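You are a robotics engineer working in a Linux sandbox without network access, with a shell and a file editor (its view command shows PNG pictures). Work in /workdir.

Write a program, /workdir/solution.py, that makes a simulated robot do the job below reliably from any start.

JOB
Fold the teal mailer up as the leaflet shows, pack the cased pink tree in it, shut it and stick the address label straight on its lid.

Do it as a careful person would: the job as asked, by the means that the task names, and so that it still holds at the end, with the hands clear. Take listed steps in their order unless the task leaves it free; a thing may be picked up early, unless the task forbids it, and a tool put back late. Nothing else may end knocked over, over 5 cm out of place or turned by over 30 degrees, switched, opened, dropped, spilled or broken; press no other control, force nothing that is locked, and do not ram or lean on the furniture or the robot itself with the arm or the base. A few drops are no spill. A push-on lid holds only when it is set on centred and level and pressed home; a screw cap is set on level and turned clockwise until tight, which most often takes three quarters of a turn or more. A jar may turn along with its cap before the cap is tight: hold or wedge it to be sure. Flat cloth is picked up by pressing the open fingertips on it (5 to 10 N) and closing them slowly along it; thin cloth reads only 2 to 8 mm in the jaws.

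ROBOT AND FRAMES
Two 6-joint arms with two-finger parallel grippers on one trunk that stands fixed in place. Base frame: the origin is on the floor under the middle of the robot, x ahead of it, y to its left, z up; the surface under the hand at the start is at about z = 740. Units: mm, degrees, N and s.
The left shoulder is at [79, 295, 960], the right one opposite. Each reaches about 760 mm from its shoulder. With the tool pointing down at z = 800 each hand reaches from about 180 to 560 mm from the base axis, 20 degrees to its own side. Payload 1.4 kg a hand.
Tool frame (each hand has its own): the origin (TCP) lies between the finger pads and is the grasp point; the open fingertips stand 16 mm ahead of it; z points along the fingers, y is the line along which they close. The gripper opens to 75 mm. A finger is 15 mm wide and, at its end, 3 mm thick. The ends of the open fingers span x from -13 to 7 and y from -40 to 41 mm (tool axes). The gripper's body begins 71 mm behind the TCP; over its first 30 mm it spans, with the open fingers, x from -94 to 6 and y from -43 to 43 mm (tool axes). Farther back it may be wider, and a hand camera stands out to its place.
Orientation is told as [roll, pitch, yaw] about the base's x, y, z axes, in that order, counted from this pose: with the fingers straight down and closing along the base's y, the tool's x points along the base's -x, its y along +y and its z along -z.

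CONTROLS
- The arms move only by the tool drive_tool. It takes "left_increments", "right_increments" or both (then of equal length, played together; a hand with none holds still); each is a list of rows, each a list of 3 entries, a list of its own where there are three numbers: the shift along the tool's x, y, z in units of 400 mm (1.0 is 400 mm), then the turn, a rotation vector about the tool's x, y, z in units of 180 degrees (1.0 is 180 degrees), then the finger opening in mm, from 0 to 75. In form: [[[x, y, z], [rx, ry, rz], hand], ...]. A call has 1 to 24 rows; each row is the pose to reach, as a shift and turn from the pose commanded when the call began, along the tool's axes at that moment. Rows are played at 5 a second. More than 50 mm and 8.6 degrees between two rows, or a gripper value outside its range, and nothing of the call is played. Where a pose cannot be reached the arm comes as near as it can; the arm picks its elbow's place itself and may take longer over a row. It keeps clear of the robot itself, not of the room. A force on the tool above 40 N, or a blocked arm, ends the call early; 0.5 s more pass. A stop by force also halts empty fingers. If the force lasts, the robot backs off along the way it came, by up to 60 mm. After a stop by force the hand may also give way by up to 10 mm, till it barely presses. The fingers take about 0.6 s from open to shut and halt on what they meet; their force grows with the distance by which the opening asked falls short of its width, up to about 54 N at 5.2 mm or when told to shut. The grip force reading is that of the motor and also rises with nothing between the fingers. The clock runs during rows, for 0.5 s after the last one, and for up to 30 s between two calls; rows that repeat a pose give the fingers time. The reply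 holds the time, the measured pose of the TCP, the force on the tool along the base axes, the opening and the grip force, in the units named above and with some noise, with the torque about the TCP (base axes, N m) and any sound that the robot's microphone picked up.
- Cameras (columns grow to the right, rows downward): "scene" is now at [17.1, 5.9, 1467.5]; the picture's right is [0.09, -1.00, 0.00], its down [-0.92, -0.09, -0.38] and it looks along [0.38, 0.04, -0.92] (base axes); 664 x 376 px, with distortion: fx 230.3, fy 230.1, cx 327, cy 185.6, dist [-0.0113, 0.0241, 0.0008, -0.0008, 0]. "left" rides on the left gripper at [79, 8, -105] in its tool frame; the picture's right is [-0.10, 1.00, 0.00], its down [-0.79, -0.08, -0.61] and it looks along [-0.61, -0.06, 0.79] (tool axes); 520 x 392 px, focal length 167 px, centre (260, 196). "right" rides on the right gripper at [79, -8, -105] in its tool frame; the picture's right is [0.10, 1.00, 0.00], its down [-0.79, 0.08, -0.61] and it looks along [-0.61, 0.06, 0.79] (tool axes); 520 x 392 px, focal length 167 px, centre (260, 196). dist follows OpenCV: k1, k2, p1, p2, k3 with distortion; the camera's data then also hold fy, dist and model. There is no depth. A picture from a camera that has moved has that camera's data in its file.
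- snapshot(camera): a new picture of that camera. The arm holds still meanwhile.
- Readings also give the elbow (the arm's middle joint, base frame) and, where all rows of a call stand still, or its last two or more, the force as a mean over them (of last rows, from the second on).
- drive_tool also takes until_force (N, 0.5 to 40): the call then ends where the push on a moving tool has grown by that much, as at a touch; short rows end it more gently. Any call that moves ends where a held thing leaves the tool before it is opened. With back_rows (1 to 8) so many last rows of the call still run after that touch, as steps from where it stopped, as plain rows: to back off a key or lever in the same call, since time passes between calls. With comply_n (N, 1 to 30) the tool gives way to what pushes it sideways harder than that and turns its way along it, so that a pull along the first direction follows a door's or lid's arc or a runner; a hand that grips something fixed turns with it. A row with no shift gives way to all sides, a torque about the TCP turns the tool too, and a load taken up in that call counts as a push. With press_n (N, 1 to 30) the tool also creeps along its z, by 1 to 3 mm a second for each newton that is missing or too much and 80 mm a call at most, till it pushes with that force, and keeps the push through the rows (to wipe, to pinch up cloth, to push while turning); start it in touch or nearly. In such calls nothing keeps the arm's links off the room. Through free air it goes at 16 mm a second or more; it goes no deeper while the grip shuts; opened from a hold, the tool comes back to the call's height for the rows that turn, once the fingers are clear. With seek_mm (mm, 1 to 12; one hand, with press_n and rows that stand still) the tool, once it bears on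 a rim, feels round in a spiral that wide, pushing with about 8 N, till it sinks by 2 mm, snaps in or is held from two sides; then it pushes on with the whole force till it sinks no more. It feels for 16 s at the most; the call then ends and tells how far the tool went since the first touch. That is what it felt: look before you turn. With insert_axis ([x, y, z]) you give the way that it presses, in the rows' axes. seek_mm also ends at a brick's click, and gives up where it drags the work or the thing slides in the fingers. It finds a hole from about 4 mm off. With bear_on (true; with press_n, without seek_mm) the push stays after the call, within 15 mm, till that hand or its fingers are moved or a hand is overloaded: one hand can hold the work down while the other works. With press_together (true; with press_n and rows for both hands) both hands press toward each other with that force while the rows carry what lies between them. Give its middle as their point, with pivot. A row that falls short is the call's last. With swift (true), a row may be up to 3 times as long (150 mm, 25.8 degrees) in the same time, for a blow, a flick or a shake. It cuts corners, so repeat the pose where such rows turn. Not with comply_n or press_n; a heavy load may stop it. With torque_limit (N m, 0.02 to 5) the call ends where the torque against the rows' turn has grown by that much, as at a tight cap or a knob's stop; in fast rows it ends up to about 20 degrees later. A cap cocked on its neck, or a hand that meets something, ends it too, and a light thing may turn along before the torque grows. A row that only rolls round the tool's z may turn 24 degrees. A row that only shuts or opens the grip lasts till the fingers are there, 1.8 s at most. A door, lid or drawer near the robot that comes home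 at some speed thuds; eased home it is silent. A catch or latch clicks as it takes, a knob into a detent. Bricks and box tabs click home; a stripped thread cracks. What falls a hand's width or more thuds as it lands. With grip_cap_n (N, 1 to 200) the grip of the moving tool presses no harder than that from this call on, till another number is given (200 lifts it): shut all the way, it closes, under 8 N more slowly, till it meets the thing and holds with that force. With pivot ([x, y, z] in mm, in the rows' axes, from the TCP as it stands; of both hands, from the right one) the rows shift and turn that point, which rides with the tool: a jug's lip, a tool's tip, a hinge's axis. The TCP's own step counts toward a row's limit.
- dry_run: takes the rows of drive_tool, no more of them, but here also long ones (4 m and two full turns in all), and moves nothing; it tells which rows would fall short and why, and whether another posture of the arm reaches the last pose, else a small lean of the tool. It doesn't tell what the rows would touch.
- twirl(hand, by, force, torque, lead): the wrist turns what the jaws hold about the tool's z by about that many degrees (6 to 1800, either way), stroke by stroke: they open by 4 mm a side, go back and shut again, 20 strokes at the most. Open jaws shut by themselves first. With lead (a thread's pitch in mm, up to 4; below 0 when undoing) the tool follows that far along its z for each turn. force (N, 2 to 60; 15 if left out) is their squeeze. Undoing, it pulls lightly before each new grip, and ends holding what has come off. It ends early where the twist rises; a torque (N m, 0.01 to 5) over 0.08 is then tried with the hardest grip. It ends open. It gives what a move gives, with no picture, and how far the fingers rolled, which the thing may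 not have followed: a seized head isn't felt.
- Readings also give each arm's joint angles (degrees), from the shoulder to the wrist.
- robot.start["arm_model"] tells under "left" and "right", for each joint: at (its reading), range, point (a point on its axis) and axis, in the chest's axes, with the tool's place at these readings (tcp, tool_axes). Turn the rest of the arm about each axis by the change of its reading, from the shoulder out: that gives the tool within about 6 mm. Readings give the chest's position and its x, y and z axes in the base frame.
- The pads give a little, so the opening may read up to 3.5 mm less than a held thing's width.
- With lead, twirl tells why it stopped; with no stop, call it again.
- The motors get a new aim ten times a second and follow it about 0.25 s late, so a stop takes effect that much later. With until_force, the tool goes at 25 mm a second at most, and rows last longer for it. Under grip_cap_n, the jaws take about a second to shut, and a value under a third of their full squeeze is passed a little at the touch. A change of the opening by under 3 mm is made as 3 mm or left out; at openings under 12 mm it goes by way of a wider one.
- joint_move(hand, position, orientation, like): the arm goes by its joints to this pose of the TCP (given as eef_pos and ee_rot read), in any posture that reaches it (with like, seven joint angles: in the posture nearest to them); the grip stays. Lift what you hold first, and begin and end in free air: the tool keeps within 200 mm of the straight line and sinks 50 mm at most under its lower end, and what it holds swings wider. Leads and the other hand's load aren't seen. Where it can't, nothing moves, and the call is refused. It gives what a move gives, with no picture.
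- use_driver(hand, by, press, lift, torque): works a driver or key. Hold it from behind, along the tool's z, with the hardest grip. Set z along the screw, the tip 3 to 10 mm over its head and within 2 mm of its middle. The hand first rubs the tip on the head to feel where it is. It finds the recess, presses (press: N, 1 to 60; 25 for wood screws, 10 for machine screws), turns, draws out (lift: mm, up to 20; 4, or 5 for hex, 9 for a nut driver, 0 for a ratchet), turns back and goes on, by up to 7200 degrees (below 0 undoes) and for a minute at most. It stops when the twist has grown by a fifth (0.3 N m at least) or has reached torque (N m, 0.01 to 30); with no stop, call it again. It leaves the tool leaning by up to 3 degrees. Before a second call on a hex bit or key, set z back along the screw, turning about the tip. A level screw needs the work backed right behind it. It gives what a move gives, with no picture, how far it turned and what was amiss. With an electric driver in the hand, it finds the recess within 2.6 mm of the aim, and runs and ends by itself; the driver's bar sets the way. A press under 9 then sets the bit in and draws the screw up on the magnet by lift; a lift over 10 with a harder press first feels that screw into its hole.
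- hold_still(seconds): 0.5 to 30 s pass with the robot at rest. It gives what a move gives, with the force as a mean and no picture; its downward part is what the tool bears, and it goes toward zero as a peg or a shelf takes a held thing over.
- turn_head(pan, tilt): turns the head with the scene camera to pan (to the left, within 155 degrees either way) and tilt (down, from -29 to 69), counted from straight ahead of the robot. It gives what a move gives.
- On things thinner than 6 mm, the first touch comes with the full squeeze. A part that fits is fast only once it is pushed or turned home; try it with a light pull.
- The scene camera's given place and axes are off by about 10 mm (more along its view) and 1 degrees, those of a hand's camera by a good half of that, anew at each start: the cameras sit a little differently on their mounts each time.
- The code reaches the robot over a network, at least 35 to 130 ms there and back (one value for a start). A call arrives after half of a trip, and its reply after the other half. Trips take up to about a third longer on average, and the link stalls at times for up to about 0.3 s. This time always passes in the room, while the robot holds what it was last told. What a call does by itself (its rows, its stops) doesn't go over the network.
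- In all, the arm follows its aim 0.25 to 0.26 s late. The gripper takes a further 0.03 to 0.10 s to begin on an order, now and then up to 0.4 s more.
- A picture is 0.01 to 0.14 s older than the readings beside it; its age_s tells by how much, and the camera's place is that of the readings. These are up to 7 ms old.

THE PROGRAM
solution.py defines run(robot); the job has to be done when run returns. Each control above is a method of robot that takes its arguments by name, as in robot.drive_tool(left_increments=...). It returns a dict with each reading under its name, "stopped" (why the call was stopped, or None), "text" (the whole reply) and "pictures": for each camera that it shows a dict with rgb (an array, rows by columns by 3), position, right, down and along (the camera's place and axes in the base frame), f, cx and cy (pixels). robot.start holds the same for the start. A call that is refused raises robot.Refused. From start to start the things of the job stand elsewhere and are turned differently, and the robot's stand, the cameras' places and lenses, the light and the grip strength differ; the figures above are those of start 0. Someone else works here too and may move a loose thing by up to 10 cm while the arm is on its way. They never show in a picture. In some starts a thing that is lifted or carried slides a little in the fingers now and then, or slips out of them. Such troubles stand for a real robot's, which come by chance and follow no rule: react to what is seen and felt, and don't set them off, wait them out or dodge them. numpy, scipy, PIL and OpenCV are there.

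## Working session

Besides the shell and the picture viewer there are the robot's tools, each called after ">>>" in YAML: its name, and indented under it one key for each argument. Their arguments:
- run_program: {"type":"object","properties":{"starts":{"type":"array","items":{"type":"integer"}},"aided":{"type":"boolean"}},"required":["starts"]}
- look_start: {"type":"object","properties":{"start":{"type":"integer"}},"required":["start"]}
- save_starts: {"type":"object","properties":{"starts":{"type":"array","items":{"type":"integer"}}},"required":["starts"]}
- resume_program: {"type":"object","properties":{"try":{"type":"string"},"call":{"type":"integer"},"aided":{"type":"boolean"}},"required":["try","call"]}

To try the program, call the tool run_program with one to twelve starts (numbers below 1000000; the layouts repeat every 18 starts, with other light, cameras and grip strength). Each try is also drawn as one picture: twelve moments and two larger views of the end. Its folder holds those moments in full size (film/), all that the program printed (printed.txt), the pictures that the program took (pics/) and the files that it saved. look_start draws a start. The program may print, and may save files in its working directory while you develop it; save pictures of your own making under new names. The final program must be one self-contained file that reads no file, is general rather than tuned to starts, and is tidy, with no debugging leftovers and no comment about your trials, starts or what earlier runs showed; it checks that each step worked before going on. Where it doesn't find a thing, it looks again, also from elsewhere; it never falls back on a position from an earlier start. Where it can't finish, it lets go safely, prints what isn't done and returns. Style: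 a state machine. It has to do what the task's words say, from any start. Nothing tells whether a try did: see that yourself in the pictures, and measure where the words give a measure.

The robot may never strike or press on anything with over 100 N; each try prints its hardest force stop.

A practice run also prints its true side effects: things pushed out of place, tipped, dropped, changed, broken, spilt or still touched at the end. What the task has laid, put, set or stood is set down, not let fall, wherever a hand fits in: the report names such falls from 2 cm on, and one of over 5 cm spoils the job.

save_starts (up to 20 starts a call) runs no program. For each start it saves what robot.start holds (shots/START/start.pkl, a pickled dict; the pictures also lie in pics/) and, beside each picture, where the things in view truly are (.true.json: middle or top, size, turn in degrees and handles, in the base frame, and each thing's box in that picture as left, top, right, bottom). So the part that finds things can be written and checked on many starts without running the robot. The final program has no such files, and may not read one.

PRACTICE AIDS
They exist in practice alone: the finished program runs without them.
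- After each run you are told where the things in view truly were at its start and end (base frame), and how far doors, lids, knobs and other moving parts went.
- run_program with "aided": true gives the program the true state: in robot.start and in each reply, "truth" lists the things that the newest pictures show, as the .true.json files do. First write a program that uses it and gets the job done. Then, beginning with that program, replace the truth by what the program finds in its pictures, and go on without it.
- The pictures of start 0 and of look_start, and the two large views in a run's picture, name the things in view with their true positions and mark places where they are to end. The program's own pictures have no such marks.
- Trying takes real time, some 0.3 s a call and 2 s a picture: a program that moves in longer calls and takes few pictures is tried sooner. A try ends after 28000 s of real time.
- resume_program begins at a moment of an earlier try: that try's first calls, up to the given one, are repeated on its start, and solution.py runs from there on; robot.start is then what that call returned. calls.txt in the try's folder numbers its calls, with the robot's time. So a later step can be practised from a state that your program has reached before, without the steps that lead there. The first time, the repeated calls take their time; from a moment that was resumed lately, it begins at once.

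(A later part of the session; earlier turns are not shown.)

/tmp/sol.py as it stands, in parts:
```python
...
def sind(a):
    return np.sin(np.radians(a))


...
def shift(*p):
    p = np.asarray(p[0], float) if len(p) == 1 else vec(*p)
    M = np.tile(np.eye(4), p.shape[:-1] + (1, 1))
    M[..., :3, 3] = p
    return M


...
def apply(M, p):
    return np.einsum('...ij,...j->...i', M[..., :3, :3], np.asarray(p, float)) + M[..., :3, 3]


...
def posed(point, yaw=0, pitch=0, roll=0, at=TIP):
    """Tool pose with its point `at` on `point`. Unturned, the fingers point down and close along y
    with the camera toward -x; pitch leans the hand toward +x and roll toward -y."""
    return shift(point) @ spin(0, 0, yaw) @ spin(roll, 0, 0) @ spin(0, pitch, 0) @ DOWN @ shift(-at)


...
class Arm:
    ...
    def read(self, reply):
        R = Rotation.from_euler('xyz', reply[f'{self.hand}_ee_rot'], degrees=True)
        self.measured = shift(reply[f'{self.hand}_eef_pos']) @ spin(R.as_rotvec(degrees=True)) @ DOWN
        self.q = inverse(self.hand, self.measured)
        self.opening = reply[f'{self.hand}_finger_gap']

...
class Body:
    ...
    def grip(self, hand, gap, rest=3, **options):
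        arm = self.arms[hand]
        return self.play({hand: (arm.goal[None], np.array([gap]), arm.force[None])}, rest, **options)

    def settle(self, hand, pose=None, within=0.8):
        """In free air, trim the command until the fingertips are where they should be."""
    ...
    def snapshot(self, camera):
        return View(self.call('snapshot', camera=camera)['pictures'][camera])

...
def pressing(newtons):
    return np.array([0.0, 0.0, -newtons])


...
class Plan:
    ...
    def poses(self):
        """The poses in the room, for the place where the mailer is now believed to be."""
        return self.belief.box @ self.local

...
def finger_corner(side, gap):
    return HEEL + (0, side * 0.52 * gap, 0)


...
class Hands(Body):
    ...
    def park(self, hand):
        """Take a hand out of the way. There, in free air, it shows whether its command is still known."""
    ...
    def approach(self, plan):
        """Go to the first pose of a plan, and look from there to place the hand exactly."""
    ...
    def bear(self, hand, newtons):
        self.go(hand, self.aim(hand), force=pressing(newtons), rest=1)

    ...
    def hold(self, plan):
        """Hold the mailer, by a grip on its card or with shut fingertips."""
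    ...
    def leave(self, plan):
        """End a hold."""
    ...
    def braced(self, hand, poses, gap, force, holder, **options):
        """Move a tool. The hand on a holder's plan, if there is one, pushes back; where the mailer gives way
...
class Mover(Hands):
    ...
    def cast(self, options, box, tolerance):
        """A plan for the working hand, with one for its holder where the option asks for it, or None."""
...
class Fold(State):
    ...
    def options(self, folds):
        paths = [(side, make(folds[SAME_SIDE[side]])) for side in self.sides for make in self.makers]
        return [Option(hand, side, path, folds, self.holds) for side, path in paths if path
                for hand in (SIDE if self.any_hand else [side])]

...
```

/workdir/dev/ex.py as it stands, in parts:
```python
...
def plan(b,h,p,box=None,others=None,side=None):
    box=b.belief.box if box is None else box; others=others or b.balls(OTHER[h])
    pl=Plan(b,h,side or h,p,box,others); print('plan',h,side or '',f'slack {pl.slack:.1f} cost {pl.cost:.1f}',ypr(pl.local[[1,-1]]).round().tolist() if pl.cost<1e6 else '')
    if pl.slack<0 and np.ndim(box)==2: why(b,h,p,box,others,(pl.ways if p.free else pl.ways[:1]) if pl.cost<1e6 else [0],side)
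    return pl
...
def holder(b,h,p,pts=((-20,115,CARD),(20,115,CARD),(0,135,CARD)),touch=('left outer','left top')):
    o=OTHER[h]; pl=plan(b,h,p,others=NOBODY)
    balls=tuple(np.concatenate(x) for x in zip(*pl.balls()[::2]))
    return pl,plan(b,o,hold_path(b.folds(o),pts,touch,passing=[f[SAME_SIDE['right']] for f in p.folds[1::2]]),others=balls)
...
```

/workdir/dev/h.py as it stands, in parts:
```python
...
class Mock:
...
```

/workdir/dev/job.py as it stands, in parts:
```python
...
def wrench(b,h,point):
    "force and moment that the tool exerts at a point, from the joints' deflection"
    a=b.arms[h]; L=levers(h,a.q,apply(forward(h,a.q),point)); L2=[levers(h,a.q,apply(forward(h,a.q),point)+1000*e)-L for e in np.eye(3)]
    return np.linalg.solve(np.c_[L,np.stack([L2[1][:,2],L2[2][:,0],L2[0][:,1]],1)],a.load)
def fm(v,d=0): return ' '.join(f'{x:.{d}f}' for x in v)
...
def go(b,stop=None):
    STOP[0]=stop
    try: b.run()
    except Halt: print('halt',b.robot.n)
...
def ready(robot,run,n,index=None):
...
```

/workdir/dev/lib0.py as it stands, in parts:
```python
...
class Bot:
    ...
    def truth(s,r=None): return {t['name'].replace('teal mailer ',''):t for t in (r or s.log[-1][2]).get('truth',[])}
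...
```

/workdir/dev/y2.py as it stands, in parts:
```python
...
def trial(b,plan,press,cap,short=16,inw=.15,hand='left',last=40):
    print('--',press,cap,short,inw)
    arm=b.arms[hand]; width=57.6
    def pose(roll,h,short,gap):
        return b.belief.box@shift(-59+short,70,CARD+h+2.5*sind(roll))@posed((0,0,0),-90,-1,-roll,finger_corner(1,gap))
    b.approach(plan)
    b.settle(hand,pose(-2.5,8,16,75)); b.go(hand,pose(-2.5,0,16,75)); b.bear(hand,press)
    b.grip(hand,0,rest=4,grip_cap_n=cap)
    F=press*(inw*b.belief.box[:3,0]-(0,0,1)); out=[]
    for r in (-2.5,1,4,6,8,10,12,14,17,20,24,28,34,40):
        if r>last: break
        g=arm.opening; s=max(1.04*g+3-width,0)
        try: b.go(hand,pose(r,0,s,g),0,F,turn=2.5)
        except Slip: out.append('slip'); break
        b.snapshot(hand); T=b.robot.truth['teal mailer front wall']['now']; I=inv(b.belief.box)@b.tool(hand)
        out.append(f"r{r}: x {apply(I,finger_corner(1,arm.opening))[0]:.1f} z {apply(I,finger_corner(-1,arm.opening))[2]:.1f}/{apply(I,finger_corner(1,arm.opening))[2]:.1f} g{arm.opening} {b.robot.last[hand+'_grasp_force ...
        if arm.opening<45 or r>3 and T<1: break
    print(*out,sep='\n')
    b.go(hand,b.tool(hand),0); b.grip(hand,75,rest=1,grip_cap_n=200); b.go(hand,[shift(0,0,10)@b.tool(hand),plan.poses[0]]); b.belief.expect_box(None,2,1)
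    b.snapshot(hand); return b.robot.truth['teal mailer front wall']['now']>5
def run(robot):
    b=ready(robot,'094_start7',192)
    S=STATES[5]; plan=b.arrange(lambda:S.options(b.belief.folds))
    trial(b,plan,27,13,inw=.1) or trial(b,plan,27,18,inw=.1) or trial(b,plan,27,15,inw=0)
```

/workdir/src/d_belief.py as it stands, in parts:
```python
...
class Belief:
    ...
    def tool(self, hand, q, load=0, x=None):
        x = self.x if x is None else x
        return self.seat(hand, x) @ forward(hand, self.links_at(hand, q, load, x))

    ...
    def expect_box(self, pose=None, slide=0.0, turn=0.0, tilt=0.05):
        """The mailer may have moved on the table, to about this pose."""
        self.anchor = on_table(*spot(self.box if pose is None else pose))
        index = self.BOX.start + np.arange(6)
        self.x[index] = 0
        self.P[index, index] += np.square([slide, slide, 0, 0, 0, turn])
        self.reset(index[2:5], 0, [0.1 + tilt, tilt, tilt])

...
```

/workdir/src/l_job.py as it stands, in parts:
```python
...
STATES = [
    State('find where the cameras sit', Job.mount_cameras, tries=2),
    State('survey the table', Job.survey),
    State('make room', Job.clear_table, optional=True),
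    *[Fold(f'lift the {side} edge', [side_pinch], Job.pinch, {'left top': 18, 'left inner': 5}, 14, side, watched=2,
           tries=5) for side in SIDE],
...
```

```bash
cd /workdir/dev; python3 - <<'EOF'
s=open('y2.py').read()
s=s.replace("""N w{T}")""","""N w{T} {b.robot.truth['teal mailer left outer wall']['centre'][0]} F {fm(inv(b.belief.box)[:3,:3]@wrench(b,hand,arm.contact)[:3])} {b.robot.last[hand+'_ft_force']}")""")
s=s.replace("(-2.5,1,4,7,10,14,18,23,28,34,40)","(-2.5,1,4,6,8,10,12,14,17,20,24,28,34,40)").replace("if arm.opening<45: break","if arm.opening<45 or r>3 and T<1: break")
s=s.replace("trial(b,plan,16,7) or trial(b,plan,22,9) or trial(b,plan,22,12,inw=.3)","trial(b,plan,27,13,inw=.1) or trial(b,plan,27,18,inw=.1) or trial(b,plan,27,15,inw=0)")
open('y2.py','w').write(s)
EOF
python3 -c "import y2"
```

```text
(no output)
```

>>> resume_program:
  try: "094_start7"
  call: 192
  aided: true

```text
start 7: the program crashed; ended at 419 s after 15 calls; force stops 0; side effects: post box is still touched; picture: runs/100_start7/film.png
truly, at the start (base frame, mm): teal mailer middle [450.0, 137.0, 741.0], turned 168.0 degrees; cased pink tree middle [419.0, 338.0, 760.0], turned 178.0 degrees; teal mailer inside top [450.0, 133.0, 743.0], turned 168.0 degrees; address label middle [310.0, -298.0, 815.0], turned -86.0 degrees; teal mailer right lid wing middle [318.0, -15.0, 741.0], turned to 0.0 degrees (shut 90.0, open 0.0); teal mailer right front ear middle [360.0, 245.0, 741.0], turned to -0.0 degrees (shut 90.0, open 0.0); teal mailer right wall top middle [304.0, 168.0, 741.0], turned to 0.0 degrees (shut 90.0, open 0.0); teal mailer right inner wall middle [273.0, 175.0, 741.0], turned to 0.0 degrees (shut 90.0, open 0.0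); teal mailer right outer wall middle [335.0, 161.0, 741.0], turned to -0.0 degrees (shut 90.0, open 0.0); teal mailer right back ear middle [324.0, 75.0, 741.0], turned to 0.0 degrees (shut 90.0, open 0.0); yellow citrine tree middle [306.0, 425.0, 772.0], turned -90.0 degrees; teal mailer lid middle [414.0, -34.0, 741.0], turned to -0.0 degrees (shut 90.0, open 0.0); blue sodalite tree middle [386.0, 425.0, 772.0], turned -90.0 degrees; teal mailer tuck flap middle [397.0, -115.0, 741.0], turned to -0.0 degrees (shut 90.0, open 0.0); teal mailer front wall middle [469.0, 223.0, 741.0], turned to 0.0 degrees (shut 90.0, open 0.0); teal mailer back wall middle [432.0, 51.0, 741.0], turned to -0.0 degrees (shut 90.0, open 0.0)
truly, at the end (base frame, mm): teal mailer middle [358.0, 75.0, 741.0], turned -93.0 degrees; cased pink tree middle [616.0, 409.0, 760.0], turned -137.0 degrees; address label middle [310.0, -298.0, 815.0], turned -86.0 degrees; teal mailer left front ear middle [278.0, 191.0, 742.0], turned to 0.1 degrees (shut 90.0, open 0.0); teal mailer front wall middle [270.0, 80.0, 742.0], turned to 0.1 degrees (shut 90.0, open 0.0); teal mailer left outer wall middle [365.0, 192.0, 742.0], turned to 0.1 degrees (shut 90.0, open 0.0); teal mailer left wall top middle [367.0, 225.0, 742.0], turned to 0.1 degrees (shut 90.0, open 0.0); teal mailer left inner wall middle [368.0, 254.0, 753.0], turned to 23.7 degrees (shut 90.0, open 0.0); teal mailer left back ear middle [451.0, 181.0, 742.0], turned to 0.1 degrees (shut 90.0, open 0.0); teal mailer right front ear middle [265.0, -31.0, 742.0], turned to 0.0 degrees (shut 90.0, open 0.0); teal mailer back wall middle [446.0, 70.0, 741.0], turned to -0.0 degrees (shut 90.0, open 0.0); teal mailer right outer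 wall middle [351.0, -42.0, 742.0], turned to 0.4 degrees (shut 90.0, open 0.0); teal mailer right wall top middle [349.0, -75.0, 742.0], turned to -1.4 degrees (shut 90.0, open 0.0); teal mailer right back ear middle [438.0, -41.0, 742.0], turned to 0.1 degrees (shut 90.0, open 0.0); teal mailer right inner wall middle [347.0, -105.0, 750.0], turned to 18.1 degrees (shut 90.0, open 0.0); teal mailer left lid wing middle [539.0, 163.0, 742.0], turned to 0.1 degrees (shut 90.0, open 0.0)
truly, parts that move: teal mailer right lid wing turns from 90 (shut) to 0 (open) degrees: 0 at the start, 0 to 0 on the way, 0 at the end; teal mailer right front ear turns from 90 (shut) to 0 (open) degrees: -0 at the start, -0 to -0 on the way, 0 at the end; teal mailer right wall top turns from 90 (shut) to 0 (open) degrees: 0 at the start, -1.4 to 0 on the way, -1.4 at the end; teal mailer right inner wall turns from 90 (shut) to 0 (open) degrees: 0 at the start, 0 to 18.1 on the way, 18.1 at the end; teal mailer right outer wall turns from 90 (shut) to 0 (open) degrees: -0 at the start, -0.2 to 0.4 on the way, 0.4 at the end; teal mailer right back ear turns from 90 (shut) to 0 (open) degrees: 0 at the start, 0 to 0.1 on the way, 0.1 at the end; teal mailer lid turns from 90 (shut) to 0 (open) degrees: -0 at the start, -0 to -0 on the way, -0 at the end; teal mailer tuck flap turns from 90 (shut) to 0 (open) degrees: -0 at the start, -0 to -0 on the way, -0 at the end
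  use ll 2 [[-90, -1, 3], [-90, -1, -47]] at [366.  64.  -3.] 0s
-- 27 13 16 0.1
  !! 207 left hand out of reach, approached as far as the arm can: row 5 (row 5: the arm would meet the robot's body; short by 5.0 mm and 1.0 degrees)
Traceback (most recent call last):
  File "/workdir/dev/y2.py", line 25, in run
    trial(b,plan,27,13,inw=.1) or trial(b,plan,27,18,inw=.1) or trial(b,plan,27,15,inw=0)
    ~~~~~^^^^^^^^^^^^^^^^^^^^^
  File "/workdir/dev/y2.py", line 8, in trial
    b.settle(hand,pose(-2.5,8,16,75)); b.go(hand,pose(-2.5,0,16,75)); b.bear(hand,press)
                                                                      ~~~~~~^^^^^^^^^^^^
  File "/workdir/src/h_hands.py", line 45, in bear
    self.go(hand, self.aim(hand), force=pressing(newtons), rest=1)
    ~~~~~~~^^^^^^^^^^^^^^^^^^^^^^^^^^^^^^^^^^^^^^^^^^^^^^^^^^^^^^^
  File "/workdir/src/e_body.py", line 182, in go
    return self.move({hand: stroke}, **options)
           ~~~~~~~~~^^^^^^^^^^^^^^^^^^^^^^^^^^^
  File "/workdir/src/e_body.py", line 173, in move
    return self.play({hand: [np.concatenate(p) for p in zip(*parts[hand])] for hand in parts}, rest, **options)
           ~~~~~~~~~^^^^^^^^^^^^^^^^^^^^^^^^^^^^^^^^^^^^^^^^^^^^^^^^^^^^^^^^^^^^^^^^^^^^^^^^^^^^^^^^^^^^^^^^^^^
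  File "/workdir/dev/job.py", line 37, in play
    try: return _play(s,tracks,*a,**k)
                ~~~~~^^^^^^^^^^^^^^^^^
  File "/workdir/src/e_body.py", line 148, in play
    raise (Slip if 'left the tool' in reason else Trouble)(f'a move ended early: {reason}')
e_body.Trouble: a move ended early: out of reach
```

```bash
cd /workdir/dev; cat > y2.py <<'EOF'
from job import *
def trial(b,plan,press,cap,inw,hand='left'):
    print('--',press,cap,inw)
    arm=b.arms[hand]; width=57.6
    def pose(roll,h,short,gap):
        return b.belief.box@shift(-59+short,70,CARD+h+2.5*sind(roll))@posed((0,0,0),-90,-1,-roll,finger_corner(1,gap))
    b.approach(plan)
    b.settle(hand,pose(-2.5,8,16,75)); b.go(hand,pose(-2.5,0,16,75)); b.bear(hand,press)
    b.grip(hand,0,rest=4,grip_cap_n=7); out=[]
    for i,r in enumerate((-2.5,-2.5,1,4,7,10,13,16,20,24,28,34,40)):
        g=arm.opening; s=max(1.04*g+3-width,0); P=pose(r,0,s,g)
        F=pressing(press)-inw*P[:3,1]
        try: b.braced(hand,P,0,F,plan.holder,turn=2.5,**({'grip_cap_n':cap,'rest':3} if i==1 else {}))
        except Slip: out.append('slip'); break
        b.snapshot(hand); T=b.robot.truth['teal mailer front wall']['now']; I=inv(b.belief.box)@b.tool(hand)
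        out.append(f"r{r}: x {apply(I,finger_corner(1,arm.opening))[0]:.1f} z {apply(I,finger_corner(-1,arm.opening))[2]:.1f}/{apply(I,finger_corner(1,arm.opening))[2]:.1f} g{arm.opening} {b.robot.last[hand+'_grasp_force']:.0f}N w{T} {b.robot.truth['teal mailer left outer wall']['centre'][0]} F {fm(inv(b.belief.box)[:3,:3]@wrench(b,hand,arm.contact)[:3])}")
        if arm.opening<45 or r>3 and T<1: break
    print(*out,sep='\n')
    b.braced(hand,b.tool(hand),arm.opening,(0,0,0),plan.holder); b.grip(hand,75,rest=1,grip_cap_n=200); b.go(hand,[shift(0,0,10)@b.tool(hand),plan.poses[0]]); b.belief.expect_box(None,2,1)
    b.snapshot(hand); return b.robot.truth['teal mailer front wall']['now']>5
def run(robot):
    b=ready(robot,'094_start7',192)
    S=STATES[5]; S.holds=[fingertip_hold]; plan=b.cast(S.options(b.belief.folds),b.belief.box,-3); print(plan.hand,plan.ways[0],apply(plan.holder.local[1],TIP))
    b.hold(plan.holder)
    trial(b,plan,16,12,8) or trial(b,plan,16,14,12)
    b.park('left'); b.leave(plan.holder)
EOF
cd /tmp/mock; PYTHONPATH=$PYTHONPATH:/workdir/dev python3 -c "
import y2,h
y2.run(h.Mock())" 2>&1 | head -8
```

```text
Traceback (most recent call last):
  File "<string>", line 3, in <module>
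    y2.run(h.Mock())
    ~~~~~~^^^^^^^^^^
  File "/workdir/dev/y2.py", line 25, in run
    trial(b,plan,16,12,8) or trial(b,plan,16,14,12)
    ~~~~~^^^^^^^^^^^^^^^^
  File "/workdir/dev/y2.py", line 15, in trial
```

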